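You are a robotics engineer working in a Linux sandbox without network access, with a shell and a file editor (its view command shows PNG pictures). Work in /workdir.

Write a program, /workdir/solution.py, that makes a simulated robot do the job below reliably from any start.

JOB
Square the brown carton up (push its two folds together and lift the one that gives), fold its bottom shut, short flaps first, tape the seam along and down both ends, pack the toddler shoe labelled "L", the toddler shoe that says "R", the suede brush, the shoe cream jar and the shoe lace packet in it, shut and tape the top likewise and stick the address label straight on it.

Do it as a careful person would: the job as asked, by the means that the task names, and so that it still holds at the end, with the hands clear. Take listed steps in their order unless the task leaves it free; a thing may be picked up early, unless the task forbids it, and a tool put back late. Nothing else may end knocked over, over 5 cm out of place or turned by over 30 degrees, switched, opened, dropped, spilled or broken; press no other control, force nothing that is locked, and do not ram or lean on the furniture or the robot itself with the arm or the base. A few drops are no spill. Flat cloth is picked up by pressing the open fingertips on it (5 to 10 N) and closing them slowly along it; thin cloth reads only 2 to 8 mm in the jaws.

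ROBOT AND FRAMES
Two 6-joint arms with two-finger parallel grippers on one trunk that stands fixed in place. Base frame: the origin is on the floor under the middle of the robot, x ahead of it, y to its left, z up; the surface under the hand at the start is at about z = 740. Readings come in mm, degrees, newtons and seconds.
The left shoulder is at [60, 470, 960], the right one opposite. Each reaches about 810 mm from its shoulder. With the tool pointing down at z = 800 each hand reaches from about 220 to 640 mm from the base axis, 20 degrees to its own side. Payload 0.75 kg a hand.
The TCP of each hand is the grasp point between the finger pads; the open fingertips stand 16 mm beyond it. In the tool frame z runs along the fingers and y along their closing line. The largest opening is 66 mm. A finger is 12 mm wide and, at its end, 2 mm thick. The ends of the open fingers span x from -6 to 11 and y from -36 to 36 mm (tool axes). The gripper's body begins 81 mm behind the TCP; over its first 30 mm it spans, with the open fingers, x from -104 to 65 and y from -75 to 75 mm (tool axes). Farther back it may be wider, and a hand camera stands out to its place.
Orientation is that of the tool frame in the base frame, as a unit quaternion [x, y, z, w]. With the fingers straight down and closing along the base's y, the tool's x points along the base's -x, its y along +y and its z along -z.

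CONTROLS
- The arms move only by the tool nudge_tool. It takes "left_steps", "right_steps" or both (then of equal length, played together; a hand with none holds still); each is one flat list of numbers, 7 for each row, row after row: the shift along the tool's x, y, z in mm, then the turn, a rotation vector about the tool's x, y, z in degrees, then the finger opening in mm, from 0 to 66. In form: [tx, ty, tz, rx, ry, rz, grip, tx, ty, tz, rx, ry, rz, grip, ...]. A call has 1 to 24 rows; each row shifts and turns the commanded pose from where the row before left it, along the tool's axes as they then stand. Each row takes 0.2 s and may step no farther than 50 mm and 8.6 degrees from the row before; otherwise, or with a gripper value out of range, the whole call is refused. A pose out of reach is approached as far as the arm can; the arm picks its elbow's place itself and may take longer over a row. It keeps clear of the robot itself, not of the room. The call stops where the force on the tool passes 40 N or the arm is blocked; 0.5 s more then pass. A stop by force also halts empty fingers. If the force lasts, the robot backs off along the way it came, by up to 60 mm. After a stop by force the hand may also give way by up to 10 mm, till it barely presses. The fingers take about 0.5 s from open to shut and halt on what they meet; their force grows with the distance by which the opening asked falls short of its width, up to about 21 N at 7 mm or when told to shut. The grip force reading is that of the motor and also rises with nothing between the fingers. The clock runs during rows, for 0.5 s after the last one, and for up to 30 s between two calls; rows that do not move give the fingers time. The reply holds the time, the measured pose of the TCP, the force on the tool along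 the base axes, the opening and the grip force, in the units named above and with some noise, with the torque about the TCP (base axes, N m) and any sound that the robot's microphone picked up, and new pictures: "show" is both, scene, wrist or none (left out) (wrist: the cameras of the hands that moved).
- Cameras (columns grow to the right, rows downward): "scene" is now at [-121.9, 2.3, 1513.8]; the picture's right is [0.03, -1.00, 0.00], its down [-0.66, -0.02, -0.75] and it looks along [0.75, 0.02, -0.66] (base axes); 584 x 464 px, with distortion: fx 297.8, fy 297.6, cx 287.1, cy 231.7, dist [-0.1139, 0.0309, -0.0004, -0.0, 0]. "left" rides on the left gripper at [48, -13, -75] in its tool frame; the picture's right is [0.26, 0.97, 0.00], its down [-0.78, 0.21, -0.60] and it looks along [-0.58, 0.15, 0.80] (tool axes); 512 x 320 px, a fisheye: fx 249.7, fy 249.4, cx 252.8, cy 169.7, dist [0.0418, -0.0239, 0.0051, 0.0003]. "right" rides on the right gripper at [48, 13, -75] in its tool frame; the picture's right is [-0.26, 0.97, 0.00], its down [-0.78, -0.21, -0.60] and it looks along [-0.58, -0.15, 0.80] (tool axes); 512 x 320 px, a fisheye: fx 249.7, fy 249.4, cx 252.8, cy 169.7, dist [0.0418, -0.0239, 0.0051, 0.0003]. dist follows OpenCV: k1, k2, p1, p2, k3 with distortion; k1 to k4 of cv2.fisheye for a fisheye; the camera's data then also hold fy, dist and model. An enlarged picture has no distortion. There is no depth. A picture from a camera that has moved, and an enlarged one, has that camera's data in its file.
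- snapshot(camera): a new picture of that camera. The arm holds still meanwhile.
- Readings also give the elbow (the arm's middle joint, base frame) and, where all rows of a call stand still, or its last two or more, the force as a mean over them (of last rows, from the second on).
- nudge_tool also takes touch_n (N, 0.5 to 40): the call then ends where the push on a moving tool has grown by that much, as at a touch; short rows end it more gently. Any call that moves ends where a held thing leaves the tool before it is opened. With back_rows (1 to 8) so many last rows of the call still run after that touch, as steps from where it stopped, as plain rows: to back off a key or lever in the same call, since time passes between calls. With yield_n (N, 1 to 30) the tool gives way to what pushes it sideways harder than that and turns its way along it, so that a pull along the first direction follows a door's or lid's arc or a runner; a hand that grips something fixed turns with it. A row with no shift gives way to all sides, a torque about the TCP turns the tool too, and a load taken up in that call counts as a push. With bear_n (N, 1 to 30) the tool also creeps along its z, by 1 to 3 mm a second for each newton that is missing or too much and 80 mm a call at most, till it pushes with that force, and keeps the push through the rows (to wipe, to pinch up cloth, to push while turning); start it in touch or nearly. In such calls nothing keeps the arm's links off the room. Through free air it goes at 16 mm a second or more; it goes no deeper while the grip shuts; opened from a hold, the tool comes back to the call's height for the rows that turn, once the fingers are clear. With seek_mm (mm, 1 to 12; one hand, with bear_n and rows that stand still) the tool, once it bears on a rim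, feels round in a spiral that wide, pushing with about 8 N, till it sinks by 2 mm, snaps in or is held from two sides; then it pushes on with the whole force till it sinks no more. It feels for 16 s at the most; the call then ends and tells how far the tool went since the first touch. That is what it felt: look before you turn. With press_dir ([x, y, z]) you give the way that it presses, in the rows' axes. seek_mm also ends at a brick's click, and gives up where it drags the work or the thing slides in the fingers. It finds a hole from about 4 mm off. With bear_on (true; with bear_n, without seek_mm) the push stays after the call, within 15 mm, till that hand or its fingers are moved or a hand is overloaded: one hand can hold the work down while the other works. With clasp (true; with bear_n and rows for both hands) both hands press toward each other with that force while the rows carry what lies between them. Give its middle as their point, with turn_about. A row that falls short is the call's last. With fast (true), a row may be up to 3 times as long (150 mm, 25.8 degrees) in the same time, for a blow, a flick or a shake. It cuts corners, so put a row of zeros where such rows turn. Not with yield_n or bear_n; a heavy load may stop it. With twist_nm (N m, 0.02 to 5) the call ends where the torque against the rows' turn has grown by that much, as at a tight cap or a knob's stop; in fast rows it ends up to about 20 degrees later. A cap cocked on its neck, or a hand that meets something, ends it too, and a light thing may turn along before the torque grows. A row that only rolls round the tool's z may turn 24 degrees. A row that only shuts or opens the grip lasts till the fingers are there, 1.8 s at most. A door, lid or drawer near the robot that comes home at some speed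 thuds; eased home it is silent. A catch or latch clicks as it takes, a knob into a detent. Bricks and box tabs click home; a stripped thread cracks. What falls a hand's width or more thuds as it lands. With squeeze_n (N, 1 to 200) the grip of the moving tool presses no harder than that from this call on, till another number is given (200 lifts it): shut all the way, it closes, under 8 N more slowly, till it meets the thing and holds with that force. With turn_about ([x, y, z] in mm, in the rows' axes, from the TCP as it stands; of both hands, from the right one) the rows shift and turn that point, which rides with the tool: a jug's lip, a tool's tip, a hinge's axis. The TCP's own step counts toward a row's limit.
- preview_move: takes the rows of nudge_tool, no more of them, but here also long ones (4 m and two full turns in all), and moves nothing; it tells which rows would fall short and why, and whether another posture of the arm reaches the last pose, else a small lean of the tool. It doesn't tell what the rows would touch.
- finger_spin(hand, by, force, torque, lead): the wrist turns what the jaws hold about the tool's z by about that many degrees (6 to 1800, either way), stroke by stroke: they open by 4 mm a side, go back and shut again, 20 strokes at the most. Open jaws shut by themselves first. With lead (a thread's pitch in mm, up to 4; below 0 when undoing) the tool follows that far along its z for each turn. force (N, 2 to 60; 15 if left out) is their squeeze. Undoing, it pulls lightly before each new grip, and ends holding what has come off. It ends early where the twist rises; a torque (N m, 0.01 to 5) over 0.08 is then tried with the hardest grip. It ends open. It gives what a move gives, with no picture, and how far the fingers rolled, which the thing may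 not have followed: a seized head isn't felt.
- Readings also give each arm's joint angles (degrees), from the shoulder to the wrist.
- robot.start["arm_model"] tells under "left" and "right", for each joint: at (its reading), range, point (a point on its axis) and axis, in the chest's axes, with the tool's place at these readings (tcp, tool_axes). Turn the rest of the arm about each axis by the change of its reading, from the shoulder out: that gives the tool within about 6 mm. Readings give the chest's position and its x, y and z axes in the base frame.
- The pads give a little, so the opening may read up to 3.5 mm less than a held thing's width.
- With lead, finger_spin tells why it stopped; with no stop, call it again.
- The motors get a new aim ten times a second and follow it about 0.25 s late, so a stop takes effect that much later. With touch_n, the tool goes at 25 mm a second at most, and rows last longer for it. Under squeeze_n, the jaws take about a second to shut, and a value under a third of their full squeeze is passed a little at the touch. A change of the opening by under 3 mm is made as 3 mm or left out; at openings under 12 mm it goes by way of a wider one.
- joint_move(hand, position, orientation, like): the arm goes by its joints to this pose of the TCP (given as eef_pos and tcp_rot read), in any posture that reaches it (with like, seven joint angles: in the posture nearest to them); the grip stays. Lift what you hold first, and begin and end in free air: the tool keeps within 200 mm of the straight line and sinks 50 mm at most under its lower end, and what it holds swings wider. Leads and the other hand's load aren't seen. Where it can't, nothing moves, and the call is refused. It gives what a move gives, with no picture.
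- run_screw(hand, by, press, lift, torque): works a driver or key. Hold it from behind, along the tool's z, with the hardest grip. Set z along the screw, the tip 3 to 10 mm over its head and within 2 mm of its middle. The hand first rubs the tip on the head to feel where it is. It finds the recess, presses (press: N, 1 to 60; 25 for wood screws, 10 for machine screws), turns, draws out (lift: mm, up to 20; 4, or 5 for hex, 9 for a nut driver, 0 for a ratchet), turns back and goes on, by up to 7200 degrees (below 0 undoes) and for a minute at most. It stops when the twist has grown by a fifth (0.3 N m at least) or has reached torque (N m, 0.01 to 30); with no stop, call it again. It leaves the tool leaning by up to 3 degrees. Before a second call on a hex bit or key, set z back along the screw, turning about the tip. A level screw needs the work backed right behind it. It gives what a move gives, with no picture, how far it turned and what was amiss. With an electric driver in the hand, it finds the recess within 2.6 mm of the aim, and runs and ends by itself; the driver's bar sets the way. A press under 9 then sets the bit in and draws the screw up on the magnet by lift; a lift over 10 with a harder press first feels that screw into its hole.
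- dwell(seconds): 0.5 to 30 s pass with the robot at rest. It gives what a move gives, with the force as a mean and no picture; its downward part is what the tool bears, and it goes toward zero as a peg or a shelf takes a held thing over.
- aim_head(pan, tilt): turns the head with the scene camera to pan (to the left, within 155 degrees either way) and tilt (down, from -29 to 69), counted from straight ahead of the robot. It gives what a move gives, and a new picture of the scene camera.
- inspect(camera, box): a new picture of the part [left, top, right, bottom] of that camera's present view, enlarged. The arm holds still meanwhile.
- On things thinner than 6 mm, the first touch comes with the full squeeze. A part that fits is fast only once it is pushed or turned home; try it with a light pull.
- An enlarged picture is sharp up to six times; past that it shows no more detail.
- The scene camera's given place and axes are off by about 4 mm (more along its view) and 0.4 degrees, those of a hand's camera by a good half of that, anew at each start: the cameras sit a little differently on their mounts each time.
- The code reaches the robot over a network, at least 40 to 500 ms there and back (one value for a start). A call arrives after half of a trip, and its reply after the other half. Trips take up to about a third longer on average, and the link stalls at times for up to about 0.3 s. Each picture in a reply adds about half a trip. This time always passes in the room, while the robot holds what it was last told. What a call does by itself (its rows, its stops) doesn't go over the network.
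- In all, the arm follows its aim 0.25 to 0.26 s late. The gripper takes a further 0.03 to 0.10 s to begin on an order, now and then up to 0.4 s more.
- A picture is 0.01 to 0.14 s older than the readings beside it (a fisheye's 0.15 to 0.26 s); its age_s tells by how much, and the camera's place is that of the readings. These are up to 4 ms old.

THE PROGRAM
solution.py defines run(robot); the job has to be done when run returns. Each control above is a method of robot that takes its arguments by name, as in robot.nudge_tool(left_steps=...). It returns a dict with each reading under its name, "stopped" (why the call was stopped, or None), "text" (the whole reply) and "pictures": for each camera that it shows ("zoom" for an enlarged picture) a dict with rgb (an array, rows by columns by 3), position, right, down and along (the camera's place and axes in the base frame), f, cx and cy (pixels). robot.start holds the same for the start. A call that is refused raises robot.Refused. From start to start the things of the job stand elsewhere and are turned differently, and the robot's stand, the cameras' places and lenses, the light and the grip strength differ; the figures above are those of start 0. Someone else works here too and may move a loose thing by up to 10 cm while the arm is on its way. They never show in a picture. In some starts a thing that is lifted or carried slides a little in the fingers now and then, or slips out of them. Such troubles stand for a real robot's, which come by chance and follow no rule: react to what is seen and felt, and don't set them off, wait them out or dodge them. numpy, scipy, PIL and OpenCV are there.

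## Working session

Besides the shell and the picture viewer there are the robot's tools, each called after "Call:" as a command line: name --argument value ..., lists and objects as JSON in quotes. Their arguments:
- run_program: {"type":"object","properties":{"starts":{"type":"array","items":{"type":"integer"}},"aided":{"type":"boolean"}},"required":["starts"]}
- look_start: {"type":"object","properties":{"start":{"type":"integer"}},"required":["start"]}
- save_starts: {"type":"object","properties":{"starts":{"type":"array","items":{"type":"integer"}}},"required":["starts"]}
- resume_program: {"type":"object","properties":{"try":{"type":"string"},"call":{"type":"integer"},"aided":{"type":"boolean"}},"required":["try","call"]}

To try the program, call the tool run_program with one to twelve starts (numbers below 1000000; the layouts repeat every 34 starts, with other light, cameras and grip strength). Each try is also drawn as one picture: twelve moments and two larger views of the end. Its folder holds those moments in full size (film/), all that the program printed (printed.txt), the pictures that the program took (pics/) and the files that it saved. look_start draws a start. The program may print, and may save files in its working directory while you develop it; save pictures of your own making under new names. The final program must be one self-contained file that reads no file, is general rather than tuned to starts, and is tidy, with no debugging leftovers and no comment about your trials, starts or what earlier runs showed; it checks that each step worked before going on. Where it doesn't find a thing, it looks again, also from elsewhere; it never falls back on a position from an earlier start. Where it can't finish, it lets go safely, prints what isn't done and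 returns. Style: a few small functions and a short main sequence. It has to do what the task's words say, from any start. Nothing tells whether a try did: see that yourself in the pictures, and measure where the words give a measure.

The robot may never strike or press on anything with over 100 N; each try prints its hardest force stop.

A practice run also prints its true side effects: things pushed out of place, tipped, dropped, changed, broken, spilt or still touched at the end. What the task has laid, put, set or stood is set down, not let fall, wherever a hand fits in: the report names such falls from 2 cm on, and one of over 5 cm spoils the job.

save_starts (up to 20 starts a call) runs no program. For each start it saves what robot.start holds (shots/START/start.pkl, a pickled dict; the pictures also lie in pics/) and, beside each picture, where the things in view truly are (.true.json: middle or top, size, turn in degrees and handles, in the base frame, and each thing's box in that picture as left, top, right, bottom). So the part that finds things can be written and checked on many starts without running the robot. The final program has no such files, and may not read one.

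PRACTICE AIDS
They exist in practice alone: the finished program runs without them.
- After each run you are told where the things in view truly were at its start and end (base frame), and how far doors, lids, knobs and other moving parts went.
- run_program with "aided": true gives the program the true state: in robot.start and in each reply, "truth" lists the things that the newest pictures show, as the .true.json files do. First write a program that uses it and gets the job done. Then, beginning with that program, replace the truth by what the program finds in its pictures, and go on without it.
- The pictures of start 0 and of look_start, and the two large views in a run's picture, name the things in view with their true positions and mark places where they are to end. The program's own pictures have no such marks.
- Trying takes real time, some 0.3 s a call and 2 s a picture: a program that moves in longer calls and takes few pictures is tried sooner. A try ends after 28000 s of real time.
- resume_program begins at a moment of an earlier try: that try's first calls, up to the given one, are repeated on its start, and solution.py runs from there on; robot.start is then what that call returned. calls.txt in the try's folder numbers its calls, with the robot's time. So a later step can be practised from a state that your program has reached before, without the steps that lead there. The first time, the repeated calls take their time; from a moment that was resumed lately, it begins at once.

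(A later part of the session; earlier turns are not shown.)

```bash
cd /workdir && cat src/b_rig.py
```

```text
# ---------------------------------------------------------------- moving the arms

class Arm:
    """One arm: what it reads, what it was told, and how its true pose differs from the reading."""

    def __init__(self, hand, reply):
        self.hand, self.side = hand, SIDE[hand]
        self.zero, self.shift, self.mount = np.zeros(6), np.zeros(3), pose()
        self.drag, self.trim = np.zeros(6), np.zeros(6)
        self.grip, self.burden, self.cargo = 66.0, np.zeros(4), np.zeros((0, 3))
        self.read(reply)
        self.rebase()

    def read(self, reply):
        self.raw = pose(reply[self.hand + '_eef_pos'], Rotation.from_quat(reply[self.hand + '_tcp_rot']).as_matrix())
        self.joints = np.delete(reply[self.hand + '_joint angles'], 2)
        self.width, self.force = reply[self.hand + '_gripper_width'], vec(*reply[self.hand + '_contact_force'])

    def rebase(self):
        self.sent, self.aim, self.q = self.raw, self.tcp, self.joints.copy()

    def error(self, q):
        """What turns a pose as read at the joint angles q into the true one."""
        return shifted(arm_frames(self.side, q + self.zero)[-1], self.shift) @ inv(arm_frames(self.side, q)[-1])

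    @property
    def tcp(self):
        return self.error(self.joints) @ self.raw

    def solve(self, t):
        qs = [q - self.zero for q in postures(self.side, shifted(t, -self.shift))]
        if not qs or joint_room(nearest(qs, self.q)) < 0:
            raise Trouble(f'a place is out of reach of the {self.hand} arm')
        return nearest(qs, self.q)

    def whirls(self, t):
        """Whether the step to t turns a joint too far for one row, as it does near a straight wrist."""
        return np.abs(self.solve(t) - self.q).max() > 16 and gap(self.aim, t) + size(twist(self.aim, t)) > 0.5

    def lead(self, t):
        """The pose to ask for so that the soft joints, with their friction and load, come to rest at t."""
        q = self.solve(t)
        self.drag = np.clip(self.drag + (q - self.q) / 0.4, -1, 1)
        self.trim = self.trim * np.exp(-np.abs(q - self.q).max() / 15)
        self.q, self.aim = q, t
        f = arm_frames(self.side, q)
        held = torques(self.side, f, self.burden[:3], -UP * self.burden[3])
        load = held[1] + sum(m * size(f[i][:2, 3] - f[0][:2, 3]) for i, m in ((2, 0.0085), (4, 0.0060), (6, 0.0045)))
        friction = vec(0.13, 0.58 + 0.09 * load, 0.42 + 0.15 * held[2], 0.05, 0.3, 0.15)
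        sag = vec(0, 0.28 + 0.18 * load, 0.25, 0, 0.05, 0) + held * vec(0, 0.06, 0.25, 1.2, 1.1, 5.5)
        return arm_frames(self.side, q - sag + friction * self.drag + self.trim)[-1]

    def pushing(self, t, force, where=(0, 0, 16)):
        """The pose to aim at so that the hand, held up at t, pushes with that force."""
        q = self.solve(t) + self.zero
        give = torques(self.side, arm_frames(self.side, q), where, force) * vec(0.3, 0.15, 0.2, 0.8, 0.6, 3.5)
        return shifted(arm_frames(self.side, q + give)[-1], self.shift)

    def rows_to(self, goal, n):
        rows = []
        for k in range(n, 0, -1):
            step = blend(self.sent, goal, 1 / k)
            rows.append([*(inv(self.sent) @ step)[:3, 3], *twist(self.sent, step), self.grip])
            self.sent = step
        return np.round(rows, 4).tolist()

    def clearance(self, q, blocks):
        f = arm_frames(self.side, q + self.zero)
        hand = at(f[6], np.vstack([hand_points(self.grip), self.cargo]))
        forearm = np.linspace(f[2][:3, 3], f[4][:3, 3], 7)
        return min(distance(hand, blocks + arm_boxes(self.side, q)[:2]), distance(forearm, blocks) - 45)


def route(arm, goal, blocks):
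    """Joint angles to pass through, in straight lines of joint space, so that the arm keeps clear of the blocks."""
    reach = vec(9, 9, 7, 3, 4, 2)
    span = lambda a, b: size((a - b) * reach)
    ends = [(q, arm.clearance(q, blocks) - 4) for q in (arm.joints, goal)]

    def free(a, b):
        way = np.linspace(a, b, 2 + int(span(a, b) / 25))
        way = np.random.default_rng(0).permutation(way)
        return all(arm.clearance(q, blocks) > min(35, *(c + 0.12 * span(q, e) for e, c in ends)) for q in way)

    if free(arm.joints, goal):
        return [goal]
    rng, trees = np.random.default_rng(1), ([[arm.joints]], [[goal]])
    for n in range(600):
        via = arm.joints + rng.uniform() * (goal - arm.joints) + rng.normal(0, 60 + n, 6) / reach
        via = np.clip(via, LIMITS[0] + vec(12, 12, 43, 12, 12, 12), LIMITS[1] - vec(12, 12, 40, 12, 12, 12))
        ways = [min(tree, key=lambda way: span(way[-1], via)) + [via] for tree in trees]
        joined = [free(*way[-2:]) for way in ways]
        if all(joined):
            return ways[0][1:] + ways[1][-2::-1]
        for tree, way, ok in zip(trees, ways, joined):
            tree += [way] * ok
    raise Trouble(f'the {arm.hand} arm finds no free way')


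class Rig:
    """The robot, with what is known of the things on the table."""

    def __init__(self, robot):
        self.robot = robot
        self.arms = {hand: Arm(hand, robot.start) for hand in SIDE}
        self.left, self.right = self.arms.values()
        self.head_mount, self.overview, self.heard = pose(), None, ''
        self.blocks, self.places, self.packed = {}, {}, []
        self.carton = self.leaflet = self.work = self.gun_home = self.hold = self.holder = self.labelling = None
        self.fails = 0

    @contextmanager
    def without(self, name):
        """Leaves that thing out of what is in the way."""
        kept = self.blocks.pop(name, [])
        try:
            yield
        finally:
            self.blocks.setdefault(name, kept)

    def call(self, control, **args):
        try:
            reply = getattr(self.robot, control)(**args)
        except self.robot.Refused as refusal:
            raise Trouble(f'{control} was refused: {refusal}')
        if 'left_eef_pos' in reply:
            for arm in self.arms.values():
                arm.read(reply)
        self.heard += str(reply.get('heard') or '')
        if reply.get('stopped'):
            for arm in self.arms.values():
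                arm.rebase()
            raise Trouble(reply['stopped'])
        return reply

    def move(self, speed=150, spin=40, grip=None, rest=0, touch=None, **paths):
        """Leads one hand or both through poses; grip is one opening or one for each hand."""
        paths = {self.arms[hand]: [p] if isinstance(p, np.ndarray) else p for hand, p in paths.items()}
        for arm in paths if grip is not None else []:
            arm.grip = grip[arm.hand] if isinstance(grip, dict) else grip
        steps = [[arm.aim for arm in paths]]
        for k in range(max(map(len, paths.values()))):
            legs = [(a, p[min(k, len(p) - 1)]) for a, p in zip(steps[-1], paths.values())]
            n = 1 + int(max(max(gap(a, b) / min(speed / 5, 35), size(twist(a, b)) / min(spin / 5, 6.5)) for a, b in legs) - 1e-6)
            steps += [[blend(a, b, (i + 1) / n) for a, b in legs] for i in range(n)]
        rows, steps = {arm.hand + '_steps': [] for arm in paths}, steps[1:] + steps[-1:] * rest
        try:
            while steps:
                if any(arm.whirls(t) for arm, t in zip(paths, steps[0])):
                    steps.insert(0, [blend(arm.aim, t, 0.5) for arm, t in zip(paths, steps[0])])
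                    continue
                goals = {arm: arm.lead(t) for arm, t in zip(paths, steps.pop(0))}
                n = 1 + int(max(max(gap(arm.sent, t) / 48, size(twist(arm.sent, t)) / 8.4) for arm, t in goals.items()))
                for arm, t in goals.items():
                    rows[arm.hand + '_steps'] += arm.rows_to(t, n)
        except Trouble:
            for arm in paths:
                self.swing(arm.hand, arm.joints)
            raise
        for k in range(0, len(next(iter(rows.values()))), 24):
            self.call('nudge_tool', **{name: sum(r[k:k + 24], []) for name, r in rows.items()}, **{'touch_n': touch} if touch else {})

    def settle(self, *hands, tries=2):
        """Takes out what is left between aim and pose in free air."""
        for _ in range(tries):
            off = [arm for arm in map(self.arms.get, hands) if gap(arm.tcp, arm.aim) > 1.5]
            for arm in off:
                arm.trim = arm.trim + np.clip(0.9 * (arm.q - arm.solve(arm.tcp)), -2, 2)
            if off:
                self.move(rest=1, **{arm.hand: arm.aim for arm in off})

    def jaws(self, hand, width):
        self.move(grip=width, rest=2, **{hand: self.arms[hand].aim})
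        return self.arms[hand].width

    def swing(self, hand, q):
        arm = self.arms[hand]
        arm.q, arm.trim, arm.drag = q, np.zeros(6), np.sign(np.round(q - arm.joints))
        arm.sent = arm.lead(shifted(arm_frames(arm.side, q + arm.zero)[-1], arm.shift))
        self.call('joint_move', hand=hand, position=arm.sent[:3, 3].tolist(), like=np.insert(q, 2, 0).tolist(),
                  orientation=Rotation.from_matrix(arm.sent[:3, :3]).as_quat().tolist())

    def obstacles(self, hand):
        other = self.right if hand == 'left' else self.left
        return FIXTURES + sum(self.blocks.values(), []) + arm_boxes(other.side, other.joints + other.zero, other.width)

    def go(self, hand, path, grip=None):
        """Takes the hand round all that is known to the start of the path, in the posture that suits the whole path."""
        arm = self.arms[hand]
        found = [(r, track[0] - arm.zero, track) for r, track in tracks(arm.side, [shifted(t, -arm.shift) for t in path])]
        if not found:
            raise Trouble(f'a place is out of reach of the {hand} arm')
        _, goal, _ = min(found, key=lambda f: np.abs(f[1] - arm.joints).max() + np.abs(f[2][:, 3]).mean() + 30 * max(0, 12 - f[0]))
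        start = arm.joints
        for via in route(arm, goal, self.obstacles(hand)):
            for q in straight_parts(arm.side, start, via):
                self.swing(hand, q)
            start = via
        if grip is not None:
            arm.grip = grip

    def park(self, *hands):
        for hand in hands:
            self.go(hand, [point((300, 490 * SIDE[hand], 1060), 0, 80)])

    def snap(self, hand):
        arm = self.arms[hand]
        view = View(self.call('nudge_tool', show='wrist', **{hand + '_steps': [0] * 6 + [arm.grip]})['pictures'][hand])
        view.pose = arm.error(arm.joints) @ view.given @ arm.mount
        hide_fingers(view, arm.side, arm.width)
        return view

    def zoom(self, centre, half):
        """The scene camera's view of what lies within half of centre."""
        high, wide = self.overview.rgb.shape[:2]
        reach = min(half * self.overview.f[1] / size(centre - self.overview.pose[:3, 3]), high / 2 - 1) * vec(wide / high, 1)
        middle = np.clip(self.overview.project(centre)[0], reach, (wide, high) - reach)
        view = View(self.call('inspect', camera='scene', box=[int(v) for v in (*middle - reach, *middle + reach)])['pictures']['zoom'])
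        view.pose = view.given @ self.head_mount
        for arm in self.arms.values():
            for frame, half in arm_boxes(arm.side, arm.joints + arm.zero, arm.width):
                view.hide(at(frame, shell(-half - 4, half + 4, 999)))
        return view


def straight_parts(side, a, b):
    """Splits a joint move till the tool keeps near the straight line of each part, as joint_move demands."""
    way = np.array([arm_frames(side, q)[-1][:3, 3] for q in np.linspace(a, b, 7)])
    if np.linalg.norm(way - np.linspace(way[0], way[-1], 7), axis=1).max() < 150 and way[:, 2].min() > way[[0, -1], 2].min() - 30:
        return [b]
    return straight_parts(side, a, (a + b) / 2) + straight_parts(side, (a + b) / 2, b)
```

```bash
cd /workdir && cat src/f_track.py src/f_carton.py src/g_fold.py
```

```text
# ---------------------------------------------------------------- keeping track of what is where

WANTED = {'left': ('shoe', 'other shoe', 'brush', 'jar', 'packet'), 'right': ('gun', 'label')}
AREAS = {'left': (250, 850, 0, 650), 'right': (280, 720, -650, -80)}
LOOKOUTS = (470, 470), (560, 250), (680, 420), (340, 300), (620, 100)
SURE = {'shoe': 0.25, 'brush': 0.38, 'packet': 0.25, 'jar': 0.3, 'gun': 0.13, 'label': 0.35}


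def kind_of(name):
    return name.split()[-1]


def note(rig, name, place=None):
    """Keeps where a thing lies; without a place, forgets it."""
    rig.places.pop(name, None), rig.blocks.pop(name, None)
    if place is not None:
        rig.places[name] = place
        rig.blocks[name] = (gun_boxes(raised(place, GUN_HIGH)) if name == 'gun' else
                            [box(place, (-57, -52, 0), (90, 52, 78))] if name == 'label' else [thing_box(kind_of(name), place)])


def sightings(rig, view, kind, window):
    """The poses of things of that kind on the table; what is in the carton or drawn on the leaflet does not count."""
    view.hide(corners(rig.carton.boxes()))
    view.hide(at(rig.leaflet, shell((10, -205, 10), (60, 205, 290), 999)))
    return [place for sure, place in find(view, kind, window) if sure > SURE[kind]]


def take_stock(rig, view, names, window):
    """Notes each thing seen under the name of the nearest one known."""
    for kind in dict.fromkeys(map(kind_of, names)):
        free = [name for name in names if kind_of(name) == kind]
        for place in sightings(rig, view, kind, window)[:len(free)]:
            name = min(free, key=lambda name: gap(rig.places[name], place) if name in rig.places else 40)
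            free.remove(name)
            note(rig, name, place)


def viewpoint(side, target, far):
    """A pose with room to spare from which the hand's camera sees the target."""
    views = (looking(side, target, far, 0, el, roll) for el in (70, 55, 40) for roll in (140, 90, 0))
    return max(views, key=lambda t: min(room(side, [t]), 12))


def look_round(rig, hand):
    """Looks for the things on that side with the scene camera, and for those still missing with the hand's camera."""
    side, window = SIDE[hand], AREAS[hand]
    names = [name for name in WANTED[hand] if name not in rig.packed]
    missing = lambda: [name for name in names if name not in rig.places]
    take_stock(rig, rig.zoom(vec(np.mean(window[:2]), np.mean(window[2:]), TABLE + 30), 300), names, window)
    for x, y in LOOKOUTS:
        if missing():
            with suppress(Trouble):
                rig.go(hand, [viewpoint(side, vec(x, y * side, TABLE), 340)])
                take_stock(rig, rig.snap(hand), names, window)
    expect(not missing(), f'not to be found: {", ".join(missing())}')


def look_closely(rig, hand, name):
    """The pose of a thing as the hand's camera sees it, which has to be about where it was."""
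    was = rig.places[name]
    x, y = was[:2, 3]
    place = min(sightings(rig, rig.snap(hand), kind_of(name), (x - 120, x + 120, y - 120, y + 120)), key=lambda t: gap(t, was), default=None)
    note(rig, name, place)
    expect(place is not None and gap(place, was) < 35, f'the {name} is not where it was')
    return place


def look_at(rig, hand, name):
    """Takes the hand's camera to a thing, after looking round for it if need be, and gives its pose."""
    if name not in rig.places:
        look_round(rig, hand)
    middle = at(rig.places[name], np.vstack(SHAPES[kind_of(name)]).mean(0))
    rig.go(hand, [viewpoint(SIDE[hand], middle, 250 if name == 'gun' else 200)], grip=66)
    return look_closely(rig, hand, name)


def note_carton(rig, carton):
    rig.carton, rig.blocks['carton'] = carton, carton.solid()
    return carton


def carton_view(rig, carton):
    """The scene camera's view of the carton without the other things, some of which are of its colour."""
    view = rig.zoom(carton.frame[:3, 3], 270)
    for name in rig.places:
        view.hide(corners(rig.blocks[name]))
    return view


def look_at_carton(rig, reach=120):
    carton = rig.carton.find(carton_view(rig, rig.carton), reach)
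    expect(carton.agreement > 0.4, 'the carton is not to be seen as it should be')
    return note_carton(rig, carton)


def unmoved(rig):
    """Checks, with the hands on their way, that the carton has stayed where it was."""
    now = rig.carton.find(carton_view(rig, rig.carton), 120)
    if now.agreement > 0.5 and gap(now.frame, rig.carton.frame) > 15:
        note_carton(rig, now)
        raise Trouble('the carton has been moved')


def confirm(rig, expected, otherwise):
    """Checks that the carton has gone from its last state to the expected one."""
    view = carton_view(rig, expected)
    before, expected = rig.carton.find(view, 60), expected.find(view, 60)
    done = expected.agreement > max(before.agreement - 0.04, 0.4)
    if done or before.agreement > 0.4:
        note_carton(rig, expected if done else before)
    expect(done, otherwise)


def confirm_flaps(rig, upper, otherwise):
    expected = copy(rig.carton)
    expected.upper = upper
    confirm(rig, expected, otherwise)


# ---------------------------------------------------------------- the carton

LYING = move_by(z=88.5) @ turn(LEFT, -90)
ON_FLAPS, UPRIGHT, LID = 137, 52, 54
FAR, NEAR, STARTED = 270, 90, 42


def hinge(wall, angle):
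    """The frame of an upper flap, x out of its outer face and z along it; a wall is named by the way it faces."""
    return turn(UP, wall) @ pose((120, 0, 47) if wall % 180 else (85, 0, 50.5)) @ turn(LEFT, -angle)


def on_flap(wall, angle, up, along=0, off=5):
    return at(hinge(wall, angle), (off, along, up))


def panels(frame, upper, lower, shear=0):
    """Each wall with its two flaps, as boxes; the frame is the carton's middle, with x across the seam and y along it."""
    parts = []
    for wall, high, low in zip((0, 90, 180, 270), upper, lower):
        out, half, length = (120, 85, 82.5) if wall % 180 else (85, 120, 86.4)
        pivot = move_by(y=120 * sin(wall))
        side = frame @ (pivot @ turn(UP, shear) @ inv(pivot) if wall % 180 else pose(85 * cos(wall) * vec(cos(shear) - 1, sin(shear), 0)))
        parts.append(box(side @ turn(UP, wall), (out, -half - 2, -50.5), (out + 3.5, half + 2, 50.5)))
        for flap in (hinge(wall, high), turn(UP, wall) @ turn(AHEAD, 180) @ turn(UP, -wall) @ hinge(wall, low)):
            parts.append(box(side @ flap, (0, 2.8 - half, 0), (3.5, half - 2.8, length)))
    return parts


def corners(boxes, step=999):
    return np.vstack([at(frame, shell(-half, half, step)) for frame, half in boxes])


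def flaps(right=0, near=0, left=0, far=0):
    return vec(left, near, right, far)


SHUT, LOOSE = flaps(90, 90, 90, 90), flaps(47, 85, 47, 85)


def cardness(view):
    return cv2.GaussianBlur(view.colour((18, 52), 0.18, 0.1, 0.2), (0, 0), 0.8)


def covered(eye, points, boxes, beyond=-5):
    """Which of the points, carried that far along their rays, lie behind one of the boxes."""
    frames, halves = map(np.array, zip(*boxes))
    start = ((eye - frames[:, None, :3, 3]) @ frames[:, :3, :3])
    far = np.linalg.norm(points - eye, axis=1)
    ray = ((points - eye) / far[:, None]) @ frames[:, :3, :3] + 1e-9
    ends = np.sort([(s * (halves[:, None] - 0.3) - start) / ray for s in (1, -1)], axis=0)
    return ((ends[0].max(2) < ends[1].min(2)) & (ends[0].max(2) < far + beyond)).any(0)


def free_edges(view, boxes, depth):
    """The points in sight on the panels' outlines that have nothing within depth behind them, those beside them, and their panels."""
    outlines = [silhouette(view, corners([part]), 10) for part in boxes]
    on, out, along = (np.vstack(part) for part in zip(*((on, *outer) for on, outer in outlines)))
    owner, eye = np.repeat(range(len(boxes)), [len(on) for on, _ in outlines]), view.pose[:3, 3]
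    across = np.cross(along - on, on - eye)
    across *= np.sign((across * (out - on)).sum(1, keepdims=True)) / np.linalg.norm(across, axis=1, keepdims=True)
    free = ~covered(eye, on, boxes) & ~covered(eye, on + 4 * across, boxes, depth) & np.isfinite(view.sample(view.hidden * 1.0, view.project(on)))
    return on[free], (out[free], along[free]), owner[free]


class Carton:
    """Where the squared carton is on the table, which way up, and how its walls and flaps stand."""

    def __init__(self, place, attitude, upper, lower):
        self.place, self.attitude, self.upper, self.lower = place, attitude, upper, lower
        self.shear, self.bend = -1.0, np.zeros(4)

    @property
    def frame(self):
        return self.place @ self.attitude

    def boxes(self, z=np.zeros(8)):
        frame = self.place @ move_by(*z[:2] * 20) @ turn(UP, z[2] * 8) @ self.attitude
        return panels(frame, self.upper + self.bend + 3 * z[4:], self.lower, self.shear + 3 * z[3])

    def solid(self):
        """Its panels and the room between them, with a margin."""
        return self.boxes() + [box(self.frame, (-94, -129, -54 - 86 * cos(max(self.lower))), (94, 129, 54 + 86 * cos(max(self.upper))))]

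    def match(self, view, image, reach, depth):
        """Moves it so that its free edges lie on those of the image, and gives the share of them that do."""
        boxes = self.boxes()
        on, outer, owner = free_edges(view, boxes, depth)
        own = np.einsum('nij,nj->ni', np.array([inv(frame) for frame, _ in boxes])[owner], np.c_[on, np.ones(len(on))])
        edges = find_edges(view, image, on, outer, reach, 0.1, either=depth < 99)
        residual = lambda z: misfit(view, np.einsum('nij,nj->ni', np.array([f for f, _ in self.boxes(z)])[owner, :3], own), edges)
        scale = view.f[0] / gap(view.pose, self.frame)
        z = improve(residual, np.zeros(8), scale * reach / 1.5, rounds=2)
        share = (np.abs(residual(z)) < 2.5 * scale).sum() / max(len(on), 40)
        self.place = self.place @ move_by(*z[:2] * 20) @ turn(UP, z[2] * 8)
        self.shear, self.bend = self.shear + 3 * z[3], self.bend + 3 * z[4:]
        return share

    def fitted(self, view, brown, light, start, jog):
        """A copy that is fitted to the view from near that place on, with how well its edges agree: 1 at best."""
        fit = copy(self)
        fit.place, fit.shear, fit.bend = start @ move_by(*jog[:2]) @ turn(UP, jog[2]), self.shear + jog[3], np.zeros(4)
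        for reach in (16, 12, 8):
            fit.match(view, brown, reach, 999)
        inner = [fit.match(view, light, reach, 12) for reach in (8, 5, 3, 2)][-1]
        fit.agreement = (inner + copy(fit).match(view, brown, 4, 999)) / 2
        return fit

    def find(self, view, reach):
        """The carton as the view shows it, within reach of where it was."""
        brown, (x, y) = cardness(view), self.place[:2, 3]
        light = np.log(cv2.GaussianBlur(view.rgb[..., 0] + np.float32(25), (0, 0), 1)) + brown / 2
        shape = [at(inv(self.place), corners([part])) for part in self.boxes()]
        turns = yaw_of(self.place) + np.arange(-reach // 12, reach // 12 + 1) * 3
        likely = likely_places(view, brown, shape, (x - reach, x + reach, y - reach, y + reach), turns, 5)[0][1]
        fits, jogs = [], np.vstack([np.zeros((2, 4)), np.random.default_rng(0).normal(0, (10, 10, 5, 5), (10, 4))])
        for n, jog in enumerate(jogs):
            if all(fit.agreement < 0.88 - 0.03 * n for fit in fits):
                fits.append(self.fitted(view, brown, light, self.place if n % 2 else likely, jog))
        return max(fits, key=lambda fit: fit.agreement)


# ---------------------------------------------------------------- squaring the carton and standing it up

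FOLD_HIGH = 10.5


def both(poses):
    return {hand: poses(side) for hand, side in SIDE.items()}


def on_flat(flat, side, h):
    tip = at(flat, (0, 180 * side - 85, 11 + h))
    return point(tip, bearing(tip - shoulder(side)), 80)


def slide_flat(rig, flat, goal):
    """Draws the flat carton over the table under two fingertips."""
    way = densely([flat, goal], 2 + int(gap(flat, goal) / 30))
    for hand, side in SIDE.items():
        rig.go(hand, [on_flat(flat, side, 70)] + [on_flat(f, side, 0) for f in way], grip=0)
    unmoved(rig)
    rig.move(**both(lambda s: on_flat(flat, s, 15)))
    rig.settle(*SIDE)
    rig.move(speed=45, rest=1, **{hand: [arm.pushing(on_flat(f, arm.side, 0), -5 * UP) for f in way] for hand, arm in rig.arms.items()})
    rig.move(**both(lambda s: on_flat(goal, s, 90)))


def at_left_fold(flat, a, out=0):
    """The left fingertips against the fold, and then up the wall and leaning back as it is raised by a."""
    share = np.interp(a, (44, 84), (0, 1))
    return flat @ point((-10, 121 + out - 30 * share * cos(a) + 2 * share, 30 * share), -90, 66 - 18 * share, -90)


def at_right_fold(flat, a, out=0):
    """The open right hand with its lower fingertip on the fold, the wall raised by a."""
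    tip = (-10, -118 - 170 * cos(a) - 5.5 * sin(a) - out, max(168 * sin(a) - 4, FOLD_HIGH))
    return flat @ point(tip, 90 - 40 * sin(a), 74 - 19 * sin(a), 90 - 40 * sin(a)) @ move_by(y=30)


def on_tube(flat, h=0):
    return flat @ point((0, 20, 177 + h), -60, 64)


def opened(rig, flat, a):
    """Whether the tube is seen to stand open by a; if it has not given, the flat carton is lifted as a whole."""
    tube = Carton(flat, move_by(0, -85 * cos(a), 3.5 + 85 * sin(a)) @ turn(LEFT, -90), flaps(), flaps())
    tube.shear = a - 90
    return tube.find(carton_view(rig, tube), 24).agreement > 0.62


def lift_fold(rig, flat, higher):
    """Pushes the two folds together and lifts the right one; the right hand ends on the corner, pressing the tube down.

    The fold only gives if the fingertip meets it between its two layers, so both hands first feel for the table."""
    left, right, inward, flat = rig.left, rig.right, flat[:3, 1], flat @ move_by(y=9)
    angles = [0, 4, 8, 12, 16] + list(range(24, 89, 8)) + [90]
    landing = lambda h: {'left': raised(at_left_fold(flat, 0), h), 'right': raised(at_right_fold(flat, 0, 28), h - FOLD_HIGH)}
    rig.go('left', [landing(80)['left']] + [at_left_fold(flat, a) for a in angles], grip=0)
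    rig.go('right', [landing(90)['right']] + [at_right_fold(flat, a) for a in angles], grip=60)
    unmoved(rig)
    rig.move(**landing(15))
    rig.settle(*SIDE)
    rig.move(speed=35, rest=1, **landing(-3))
    low, high = (arm.tcp[2, 3] - arm.aim[2, 3] - 3.5 + h for arm, h in ((left, 0), (right, higher)))
    rig.move(left=landing(low)['left'], right=[raised(at_right_fold(flat, 0, out), high) for out in (26, -7)], speed=25, rest=1)
    squeeze = inward * np.interp(angles, (10, 24, 48), (20, 7, 1.5))[:, None]
    stop = [left.pushing(raised(at_left_fold(flat, a), low), -f) for a, f in zip(angles, squeeze)]
    arc = [right.pushing(raised(at_right_fold(flat, a), high * cos(a)), f) for a, f in zip(angles, squeeze)]
    rig.move(left=stop[:7], right=arc[:7], speed=30)
    if not opened(rig, flat, angles[6]):
        rig.move(left=[stop[5], at_left_fold(flat, 0, 3)], right=[arc[5], at_right_fold(flat, 8), at_right_fold(flat, 0, 15)], speed=50)
        raise Trouble('the folds do not give')
    rig.move(left=stop[7:], right=arc[7:], speed=70)
    corner = raised(at_right_fold(flat, 90), -8)
    rig.move(right=[corner, right.pushing(corner, -12 * UP, (0, 30, 16))], speed=30, rest=1)
    rig.move(left=[at_left_fold(flat, 90, 20), raised(at_left_fold(flat, 90, 70), 120)])


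def take_over(rig, flat):
    """The left hand presses the tube down and frees the right one."""
    rig.go('left', [on_tube(flat, 70), on_tube(flat)], grip=0)
    rig.move(left=on_tube(flat, 14))
    rig.settle('left')
    rig.move(left=rig.left.pushing(on_tube(flat), -16 * UP), speed=30, rest=1)
    rig.move(right=[raised(at_right_fold(flat, 90, 12), 10), raised(at_right_fold(flat, 90, 110), 40)], speed=80)


def lying_short(flat, side):
    """The way of a fingertip that folds a short bottom flap of the lying tube."""
    def finger(a):
        tip = on_flap(90 * side, a, np.interp(a, (30, 105), (66, 60)), side * np.interp(a, (15, 85), (-10, 25)), 6)
        return flat @ point(at(LYING, tip), -side * np.interp(a, (0, 105), (80, 56)), np.interp(a, (15, 85), (28, 17)), -30 * side)
    return [shifted(finger(-15), flat[:3, 1] * 40 * side + UP * 50)] + [finger(a) for a in range(-15, 106, 10)]


def fold_lying(rig, flat, hand):
    way = lying_short(flat, SIDE[hand])
    rig.go(hand, way, grip=0)
    rig.move(**{hand: way[1]})
    rig.settle(hand)
    rig.move(speed=55, rest=8, **{hand: way[2:]})
    rig.move(**{hand: [way[8], way[4], way[2], shifted(way[2], flat[:3, 1] * 60 * SIDE[hand] + UP * 140)]})


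PINCH = point((86.75, -20, 95), -90, 65)


def raising(flat, goal):
    """The carton's poses from lying to standing on its top flaps, a little over the goal."""
    way = []
    for s in np.linspace(0, 1, 13):
        tipped = blend(flat, goal, s ** 1.5) @ turn(LEFT, -90 * max(0, 1 - 1.2 * s))
        lowest = at(tipped, shell((-88.5, -123, -ON_FLAPS), (88.5, 123, 0), 999))[:, 2].min()
        way.append(raised(tipped, TABLE + min(200 * s, 20) - lowest))
    return way


def before_flap(flat):
    pinch = flat @ LYING @ PINCH
    return [raised(back(pinch, 72), 70), raised(back(pinch, 72), 5), raised(back(pinch, 58), 5)]


def stand_up(rig, flat, goal):
    """Pinches the upper long flap and stands the tube on its top flaps, bottom up."""
    way = [t @ PINCH for t in raising(flat, goal)]
    rig.park('right')
    rig.go('left', before_flap(flat) + way, grip=40)
    unmoved(rig)
    rig.move(left=before_flap(flat))
    rig.settle('left')
    rig.move(left=way[0])
    rig.settle('left')
    expect(1 < rig.jaws('left', 0) < 8, 'the long flap is not in the fingers')
    rig.move(left=way[1:], speed=100)
    rig.settle('left')
    rig.move(left=raised(goal, -4) @ PINCH, speed=40, rest=2)
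    rig.jaws('left', 30)
    rig.move(left=[back(rig.left.aim, 80), shifted(back(rig.left.aim, 80), vec(0, 150, 30))])


# ---------------------------------------------------------------- shutting the flaps that point up

def on_short(work, side, a):
    """The right fingertip on the far short flap, the left one on the near flap."""
    tip = on_flap(NEAR if side > 0 else FAR, a, np.interp(a, (60, 120), (66, 58)), -40 * side)
    lean = (-60, np.interp(a, (35, 110), (45, 58)), -90) if side > 0 else (-10, np.interp(a, (35, 110), (56, 68)))
    return work @ point(tip, *lean)


def sink_shorts(rig, work, start):
    """Folds both short flaps at once, so that the carton stays put, and well past level, so that they spring back less."""
    angles = np.linspace(start - 18, 124, 14)
    for hand, side in SIDE.items():
        rig.go(hand, [raised(back(on_short(work, side, angles[0]), 30), 20)] + [on_short(work, side, a) for a in angles], grip=0)
    unmoved(rig)
    rig.move(**both(lambda s: on_short(work, s, angles[0])))
    rig.settle(*SIDE)
    rig.move(speed=50, rest=15, **both(lambda s: [on_short(work, s, a) for a in angles]))
    rig.move(speed=90, **both(lambda s: [back(on_short(work, s, 100), 25), back(on_short(work, s, 60), 60)]))
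    rig.move(**both(lambda s: shifted(rig.arms['left' if s > 0 else 'right'].aim, 110 * s * work[:3, 0] + 20 * UP)))


def wedge(work, s, h, lean=0):
    return work @ move_by(-15, s, 47 + h) @ turn(AHEAD, -lean) @ point((0, 0, 0), 180, 75)


def on_long_edge(work, side, a, press=14):
    """A finger's flank on the edge of a long flap."""
    tip = on_flap(90 - 90 * side, a, 86.4, 82 if side < 0 else 45, 2) + UP * (8 - press)
    lean = (25, np.interp(a, (15, 55, 95), (10, 24, 40))) if side < 0 else (190, np.interp(a, (15, 90), (10, 22)), 180)
    return back(work @ point(tip, *lean), -20)


def fold_right_long(rig, work):
    """The left hand's open fingers hold both short flaps down till the right long flap is over them."""
    edge = lambda a, press=14: on_long_edge(work, -1, a, press)
    way = [wedge(work, 90, 150, 30), wedge(work, 10, 60, 14), wedge(work, 0, 15)]
    rig.go('right', [raised(back(edge(0), 90), 50), edge(0, -15)] + [edge(a) for a in range(0, 96, 10)], grip=0)
    rig.go('left', way + [wedge(work, 0, -35)], grip=66)
    unmoved(rig)
    rig.move(left=way)
    rig.settle('left')
    rig.move(left=wedge(work, 0, -34), speed=35)
    rig.move(right=edge(0, -15))
    rig.settle('right')
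    rig.move(right=[edge(a) for a in (0, 5, 10, 15, 22, 30, 38, 45)], speed=35)
    rig.jaws('left', 20)
    rig.move(left=way[::-1] + [shifted(way[0], work[:3, 0] * 200)])
    rig.move(right=[edge(a) for a in range(55, 96, 10)], speed=45, rest=5)
    rig.move(right=[edge(70, -10), edge(50, -30), edge(50, -55)])


def fold_left_long(rig, work):
    """Folds the left long flap down beside the right one; the left hand stays on both."""
    hold = lambda a, h=0: work @ point(on_flap(180, a, 58, 45) + UP * h, 25, 45)
    edge = lambda a, press=14: on_long_edge(work, 1, a, press)
    rig.go('left', [raised(back(edge(0), 90), 50), edge(0, -15)] + [edge(a) for a in range(0, 91, 10)], grip=0)
    rig.go('right', [hold(40, 45), hold(90, -10)], grip=0)
    unmoved(rig)
    rig.move(left=edge(0, -15), right=hold(40, 15))
    rig.settle(*SIDE)
    rig.move(right=[hold(a) for a in range(40, 91, 10)] + [hold(90, -10)], speed=45)
    rig.move(left=[edge(a) for a in (0, 5, 10, 15, 22, 30, 38, 45, 60, 75, 90)], speed=35, rest=1)
    away = back(raised(rig.right.aim, 40), 60)
    rig.move(right=[away, shifted(away, vec(-20, -120, 20))])


def turned(work, goal, a):
    """The line between the two hands, on the way of turning the carton over."""
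    middle = blend(work, pose((*goal[:2, 3], work[2, 3]), goal[:3, :3]), np.interp(a, (20, 140), (0, 1)))
    return raised(middle, np.interp(a, (0, 12, 40, 140, 168, 180), (0, 45, 72, 72, 30, -9)) - 28)


def clasp(line, side, a=0, out=0):
    """A hand against a long wall, the left one rolled by a."""
    if side < 0:
        return line @ point((-88.5 - out, 0, 12), 0, 28)
    return line @ turn(AHEAD, a) @ point((88.5 + out, 0, 0), 180, np.interp(a, (0, 90, 180), (17, 0, -13)), 180)


def carry(rig, way):
    """Clasps the carton between the open left hand and the right fingertips, and takes it along the way: (line, roll)."""
    hands = lambda n, out, h=0: both(lambda s: raised(clasp(way[n][0], s, way[n][1], out), h))
    for hand, side in SIDE.items():
        path = [hands(0, 50, 130)[hand], hands(0, 25)[hand]] + [clasp(line, side, a) for line, a in way]
        rig.go(hand, path, grip=66 * (side > 0))
    unmoved(rig)
    rig.move(**hands(0, 20))
    rig.settle(*SIDE)
    rig.move(speed=25, rest=1, **hands(0, -12))
    rig.move(speed=70, spin=30, **both(lambda s: [clasp(line, s, a, -12) for line, a in way[1:-1]]))
    rig.move(speed=30, rest=1, **hands(-1, -12))
    rig.move(speed=40, **hands(-1, 25, 4))
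    rig.move(**hands(-1, 60, 180))


def turning(work, goal):
    """The left hand rolls the carton over, against the right fingertips as a pivot."""
    way = [(turned(work, goal, a), a) for a in (0, 4, 8, 12, *range(20, 165, 10), 168, 174, 180)]
    return way + [(raised(way[-1][0], -20), 180)]


def moving(work, goal):
    """The left hand is rolled over for the upright carton, so that it clears the table."""
    h, roll = (-5, 0) if work[2, 3] > TABLE + 2 * UPRIGHT else (28, 180)
    way = [raised(t, 16) for t in densely([work, goal], 2 + int(gap(work, goal) / 25))]
    return [(raised(t, h), roll) for t in [work] + way + [raised(goal, -6)]]
```

```bash
cd /workdir && cat tools/mk.py dev/u.py dev/until.py tools/ed.py /tmp/wp.py /tmp/q3.py; cat dev/hook.py
```

```text
"""mk.py exp.py [run[_start] mark]: build solution.py from src/ + dev/hook.py + experiment; mk.py final: src/ alone"""
import sys,pickle,glob,os
src=''.join(open(p).read() for p in sorted(glob.glob('/workdir/src/*.py')))
if sys.argv[1]!='final':
    st=None; name=None
    if len(sys.argv)>2:
        r=sys.argv[2].split('_'); d=glob.glob('/workdir/runs/%03d_%s'%(int(r[0]),'start'+r[1] if len(r)>1 else '*'))[0]
        name=sys.argv[3]; st=pickle.load(open(d+'/states.pkl','rb'))[name]; print(os.path.basename(d),'call',st[0])
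    src+=open('/workdir/dev/hook.py').read()+'\n'+''.join(open('/workdir/dev/'+p).read() for p in sys.argv[1].split(','))+'\nFROM = %r\nSTATE = %r\n'%(name,st)
compile(src,'s','exec')
open('/workdir/solution.py','w').write(src)
# ---- the real job, with marks and errors against the truth
NAMES = {'shoe': 'toddler shoe', 'brush': 'suede brush', 'jar': 'shoe cream jar', 'packet': 'shoe lace packet', 'gun': 'red tape gun', 'label': 'address label'}
def fp(t): return '(%d %d %d)' % (t[0, 3], t[1, 3], round(yaw_of(t)))
def rig_state(g): return (g.head_mount, {h: (a.zero, a.shift, a.mount, a.joints, a.width) for h, a in g.arms.items()})
def caller(n=1): return [f.name for f in traceback.extract_stack()[:-1] if not f.name.startswith(('dev_', '<', 'run')) and f.name != 'attempt'][-n - 2:]
def dev_tagger(f):
    def dev_f(self, *a):
        v = f(self, *a); e = self.robot.trace[-1]
        e.update(tag=caller(0)[-1], rig=rig_state(self), carton=self.carton and (type(self.carton).__name__, dict(self.carton.__dict__)), places=dict(self.places), step=STEP[0], tcp={h: a.tcp for h, a in self.arms.items()})
        return v
    return dev_f
Rig.zoom, Rig.snap = dev_tagger(Rig.zoom), dev_tagger(Rig.snap)
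STEP = ['']
def fresh(): return G.robot.reply.get('truth') or []
def dev_find(f):
    def dev_g(self, view, reach):
        was = self.place; self = f(self, view, reach); T = {t['name'][13:]: t for t in fresh() if t['name'].startswith('brown carton')}; err = ''
        if '' in T:
            t = T['']; P = spot(*t['centre'][:2], yaw_of(self.place) + wrap(t['yaw'] + 90 - yaw_of(self.place), 180))
            P = P @ move_by(86.7) if type(self) is Carton and self.attitude[2, 2] > .5 else P
            d = inv(P @ move_by(y=85 * sin(getattr(self, 'shear', 0)))) @ self.place; err = np.r_[d[:2, 3], yaw_of(d)]
        odd = self.agreement < (.6 if type(self) is Carton else .5) or len(err) and max(abs(err) / (6, 6, 2)) > 1 or gap(was, self.place) > 12
        log('  !f' if odd else '   f', caller(0)[-2:], 'a %.2f' % self.agreement, fp(self.place), 'moved %d' % gap(was, self.place), 'err', err, *((self.upper.astype(int), 'sh %.1f' % self.shear) if type(self) is Carton else ()))
        return self
    return dev_g
Carton.find, Flat.find = dev_find(Carton.find), dev_find(Flat.find)
def dev_note(f):
    def dev_g(rig, name, place=None):
        was = rig.places.get(name); f(rig, name, place); k = kind_of(name)
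        ts = [spot(*t['centre'][:2], t['yaw'] + 90 * (k == 'label')) for t in fresh() if t['name'] == NAMES[k]]
        if place is not None:
            d = inv(min(ts, key=lambda t: gap(t, place))) @ place if ts else None
            err = '' if d is None else np.r_[d[:2, 3], wrap(yaw_of(d), 180) * (k != 'jar')]
            odd = len(err) and max(abs(err) / (7, 7, 6)) > 1 or was is not None and gap(was, place) > 15
            log('  !n' if odd else '   n', caller(0)[-1:], name, fp(place), 'moved %d' % gap(was, place) if was is not None else 'new', 'err', err)
    return dev_g
note = dev_note(note)
def dev_logged(f):
    def dev_g(rig, *a):
        log('   >', f.__name__, *[fp(x) if isinstance(x, np.ndarray) else x for x in a if not isinstance(x, list)]); return f(rig, *a)
    return dev_g
draw_in, slide_flat, shift_gun, pick, carry = map(dev_logged, (draw_in, slide_flat, shift_gun, pick, carry))
def dev_roll(rig, work, keys, *a, f=roll, **k):
    rig.heard = ''; f(rig, work, keys, *a, **k); HEARD.append(rig.heard.replace('rip', 'r').replace('snap', 'S').replace(', ', '') + ('(%.0f)' % rig.right.width) * (rig.right.width > 22.9))
def dev_hold(rig, f=check_hold):
    gun = f(rig); d = on_gun() @ inv(rig.hold); HEARD.append('[%d %d %d %d]' % (*(at(d, (-45, -15, 0)) + (45, 15, 0))[::2], *rotvec(d[:3, :3])[1:])); return gun
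def dev_let(rig, f=let_gun_go): f(rig); log('   ~', ' | '.join(HEARD)); HEARD.clear()
def dev_tape(*a, f=tape_contrasts): t = f(*a); log('   ~ tints', *np.nan_to_num(100 * t, nan=-1).round().astype(int)); return t
HEARD = []
roll, check_hold, let_gun_go, tape_contrasts = dev_roll, dev_hold, dev_let, dev_tape
def print(*a): log('  !!', *a)
MARKS = 'survey square near far stand shorts1 long1 shut1 tape1 flip pack1 pack2 pack3 pack4 pack5 shorts2 long2 shut2 tape2 fetch stick label home'.split()
def dev_main(g):
    for n in range(MARKS.index(FROM) + 1 if FROM else 0, MARKS.index(UNTIL) + 1):
        STEP[0] = MARKS[n]
        if not attempt(g, *(JOB + [('gun home', gun_back_home)])[n]): log('GAVE UP', MARKS[n]); break
        if MARKS[n] in ('square', 'far', 'stand', 'tape1', 'flip', 'tape2'): flaps_log(MARKS[n])
        if MARKS[n] == 'pack5': log('   in box', [(t['name'][-5:], *at(inv(g.carton.frame), t['centre']).round().astype(int).tolist(), t['tilt']) for t in g.call('aim_head', pan=0, tilt=52).get('truth', []) if t['name'] in list(NAMES.values())[:4]])
        mark(MARKS[n])
    if UNTIL == 'home' or MARKS[n] != UNTIL: g.holder = None; withdraw(g)
UNTIL = 'home'
def sub(p,a,b,n=1):
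    s=open(p).read(); assert a in s,(p,a); open(p,'w').write(s.replace(a,b) if n==0 else s.replace(a,b,n))
def between(p,a,b,new):
    s=open(p).read(); i=s.index(a); j=s.index(b,i) if b else len(s); open(p,'w').write(s[:i]+new+s[j:])
exec(open('/workdir/tools/w.py').read().split("def fake_rig")[0])
LEAF=pickle.load(open("/workdir/v/leaflets.pkl","rb"))
fp=lambda t:'(%d %d %d)'%(t[0,3],t[1,3],round(yaw_of(t)))
def mk(st):
    F,G,A,T=layout(st); rig=object.__new__(Rig); rig.blocks={}; rig.places={}
    for k,p in T.items(): note(rig,k.replace('shoe2','other shoe'),p)
    note(rig,'gun',G); note(rig,'label',A); rig.leaflet=LEAF[st]; rig.packed=[]
    rig.blocks['leaflet'] = [box(rig.leaflet @ turn(LEFT, 26), (0, -225, -60), (150, 225, 320))]
    return rig,F,G
if __name__=='__main__':
  for st in map(int,sys.argv[1:] or range(34)):
    rig,F,G=mk(st)
    W=choose_work_place(rig,ON_FLAPS,(375,-10),lambda w:shutting_eases(rig,w))
    print(st,'gun',fp(G),'leaf',fp(rig.leaflet),'W',fp(W),[int(e) for e in shutting_eases(rig,W)],flush=True)
exec(open('/tmp/wp.py').read().split("if __name__")[0])
C=[box(spot(375,-10,62),(-88,-123,0),(88,123,191))]
for st in (29,28,5,26,27,8,13,17,2,31,0):
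    rig,F,G=mk(st); g=raised(G,29); o=[]
    for d in (0,30,50,70):
        p=shifted(g,-d*LEFT)
        with rig.without('gun'):
            o.append([int(distance(np.vstack([at(t,GUN_POINTS) for t in tipping(p)[::2]]),C)),int(distance(at(p@on_gun(),hand_points(50)),C)),int(distance(at(p@on_gun(85,0),hand_points(50)),C)),int(clear_of_things(rig,at(p,GUN_POINTS)))])
    print(st,fp(G),o)


# ================================================================ DEV HOOK
import pickle, time, traceback, sys
np.set_printoptions(precision=1, suppress=True, linewidth=220)
T0 = time.time()
SHOW = False


def log(*a):
    with open('log.txt', 'a') as f:
        f.write(' '.join(map(str, a)) + '\n')


class Spy:
    def __init__(s, robot, calls):
        s.robot, s.start, s.Refused, s.calls, s.trace, s.last, s.seen = robot, robot.start, robot.Refused, calls, [], robot.start, robot.start.get('truth', [])

    def __getattr__(s, name):
        def f(**kw):
            if SHOW and name == 'nudge_tool' and 'show' not in kw: kw['show'] = 'scene'
            try:
                r = getattr(s.robot, name)(**kw)
            except s.Refused as e:
                log('   REFUSED', name, e); raise
            s.calls += 1; s.reply = r
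            if 'left_eef_pos' in r: s.last = r
            if r.get('truth'): s.seen = r['truth']
            fr = [x.name for x in traceback.extract_stack()[:-1] if x.name not in ('call', '<module>', 'run', 'dev_run', '<lambda>')][-4:]
            s.trace.append(dict(n=s.calls, name=name, at=fr, kw=kw if name == 'inspect' or name == 'snapshot' else None, aim={h: a.aim for h, a in G.arms.items()}, q={h: a.q for h, a in G.arms.items()},
                                r={k: v for k, v in r.items() if k not in ('pictures',)}, pics={c: {k: v for k, v in p.items() if k != 'rgb'} for c, p in (r.get('pictures') or {}).items()}))
            if r.get('stopped'): log(f'   #{s.calls} STOP', fr, r['stopped'][:150])
            return r
        return f


def truth(word, exact=False):
    return [t for t in G.robot.seen if (word == t['name'] if exact else word in t['name'])]


def say(hand, tag=''):
    a = G.arms[hand]; t = a.tcp
    log(f'  #{G.robot.calls} {tag} {hand[0]}', np.round(t[:3, 3]).astype(int), 'off', t[:3, 3] - a.aim[:3, 3], 'dq', a.joints - a.q, 'w', a.width, 'q', np.round(a.joints).astype(int))


def flaps_log(tag=''):
    def one(t):
        n = t['name'][13:].replace(' flap', '').replace('back', 'K').replace('front', 'F').replace('left', 'L').replace('right', 'R').replace(' bottom', 'b').replace(' top', 't').replace(' wall', 'w')
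        return f"{n}={t['now']:.0f}" if 'now' in t else f"{n}{[int(x) for x in t.get('centre', t.get('top'))]} y{t['yaw']:.0f} t{t.get('tilt')}"
    log('     T', tag, ' '.join(sorted(one(t) for t in truth('carton') if not (abs(t.get('now', 9)) < 1 and 'top' in t['name']))))


STATES = {}


def mark(name):
    G.call('dwell', seconds=0.5) if 'left_eef_pos' not in getattr(G.robot, 'reply', G.robot.start) else 0
    def plain(o):
        if type(o).__name__ in CLASSES: return ('__obj__', type(o).__name__, plain(o.__dict__))
        if isinstance(o, dict): return {k: plain(v) for k, v in o.items() if k not in ('robot', 'left', 'right') or isinstance(v, Arm) and 'blocks' not in o}
        if isinstance(o, list): return [plain(v) for v in o]
        if isinstance(o, np.ndarray) and o.size > 20000: return ('__zeros__', o.shape)
        return o
    STATES[name] = (G.robot.calls, pickle.dumps(plain(G.__dict__)))
    pickle.dump(STATES, open('states.pkl', 'wb'))
    log('==', name, 'call', G.robot.calls, 't', G.robot.last['time_s'], 'real %d cpu %d' % (time.time() - T0, time.process_time()))


CLASSES = ('Arm', 'View', 'Carton', 'Flat')


def revive(o):
    if isinstance(o, tuple) and o and isinstance(o[0], str) and o[0] == '__obj__':
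        x = object.__new__(globals()[o[1]]); x.__dict__.update(revive(o[2])); return x
    if isinstance(o, tuple) and o and isinstance(o[0], str) and o[0] == '__zeros__': return np.zeros(o[1], np.uint8)
    return {k: revive(v) for k, v in o.items()} if isinstance(o, dict) else o


real_run = globals().get('run')


def run(robot):
    global G
    G = Rig(Spy(robot, STATE[0] if STATE else 0))
    if STATE:
        G.__dict__.update(revive(pickle.loads(STATE[1]))); G.left, G.right = G.arms.values()
    try:
        dev_main(G)
    except Exception as e:
        log('FAIL', repr(e), [(f.name, f.lineno) for f in traceback.extract_tb(e.__traceback__)][1:])
    finally:
        try: mark('end')
        finally: pickle.dump(G.robot.trace, open('trace.pkl', 'wb'))
```

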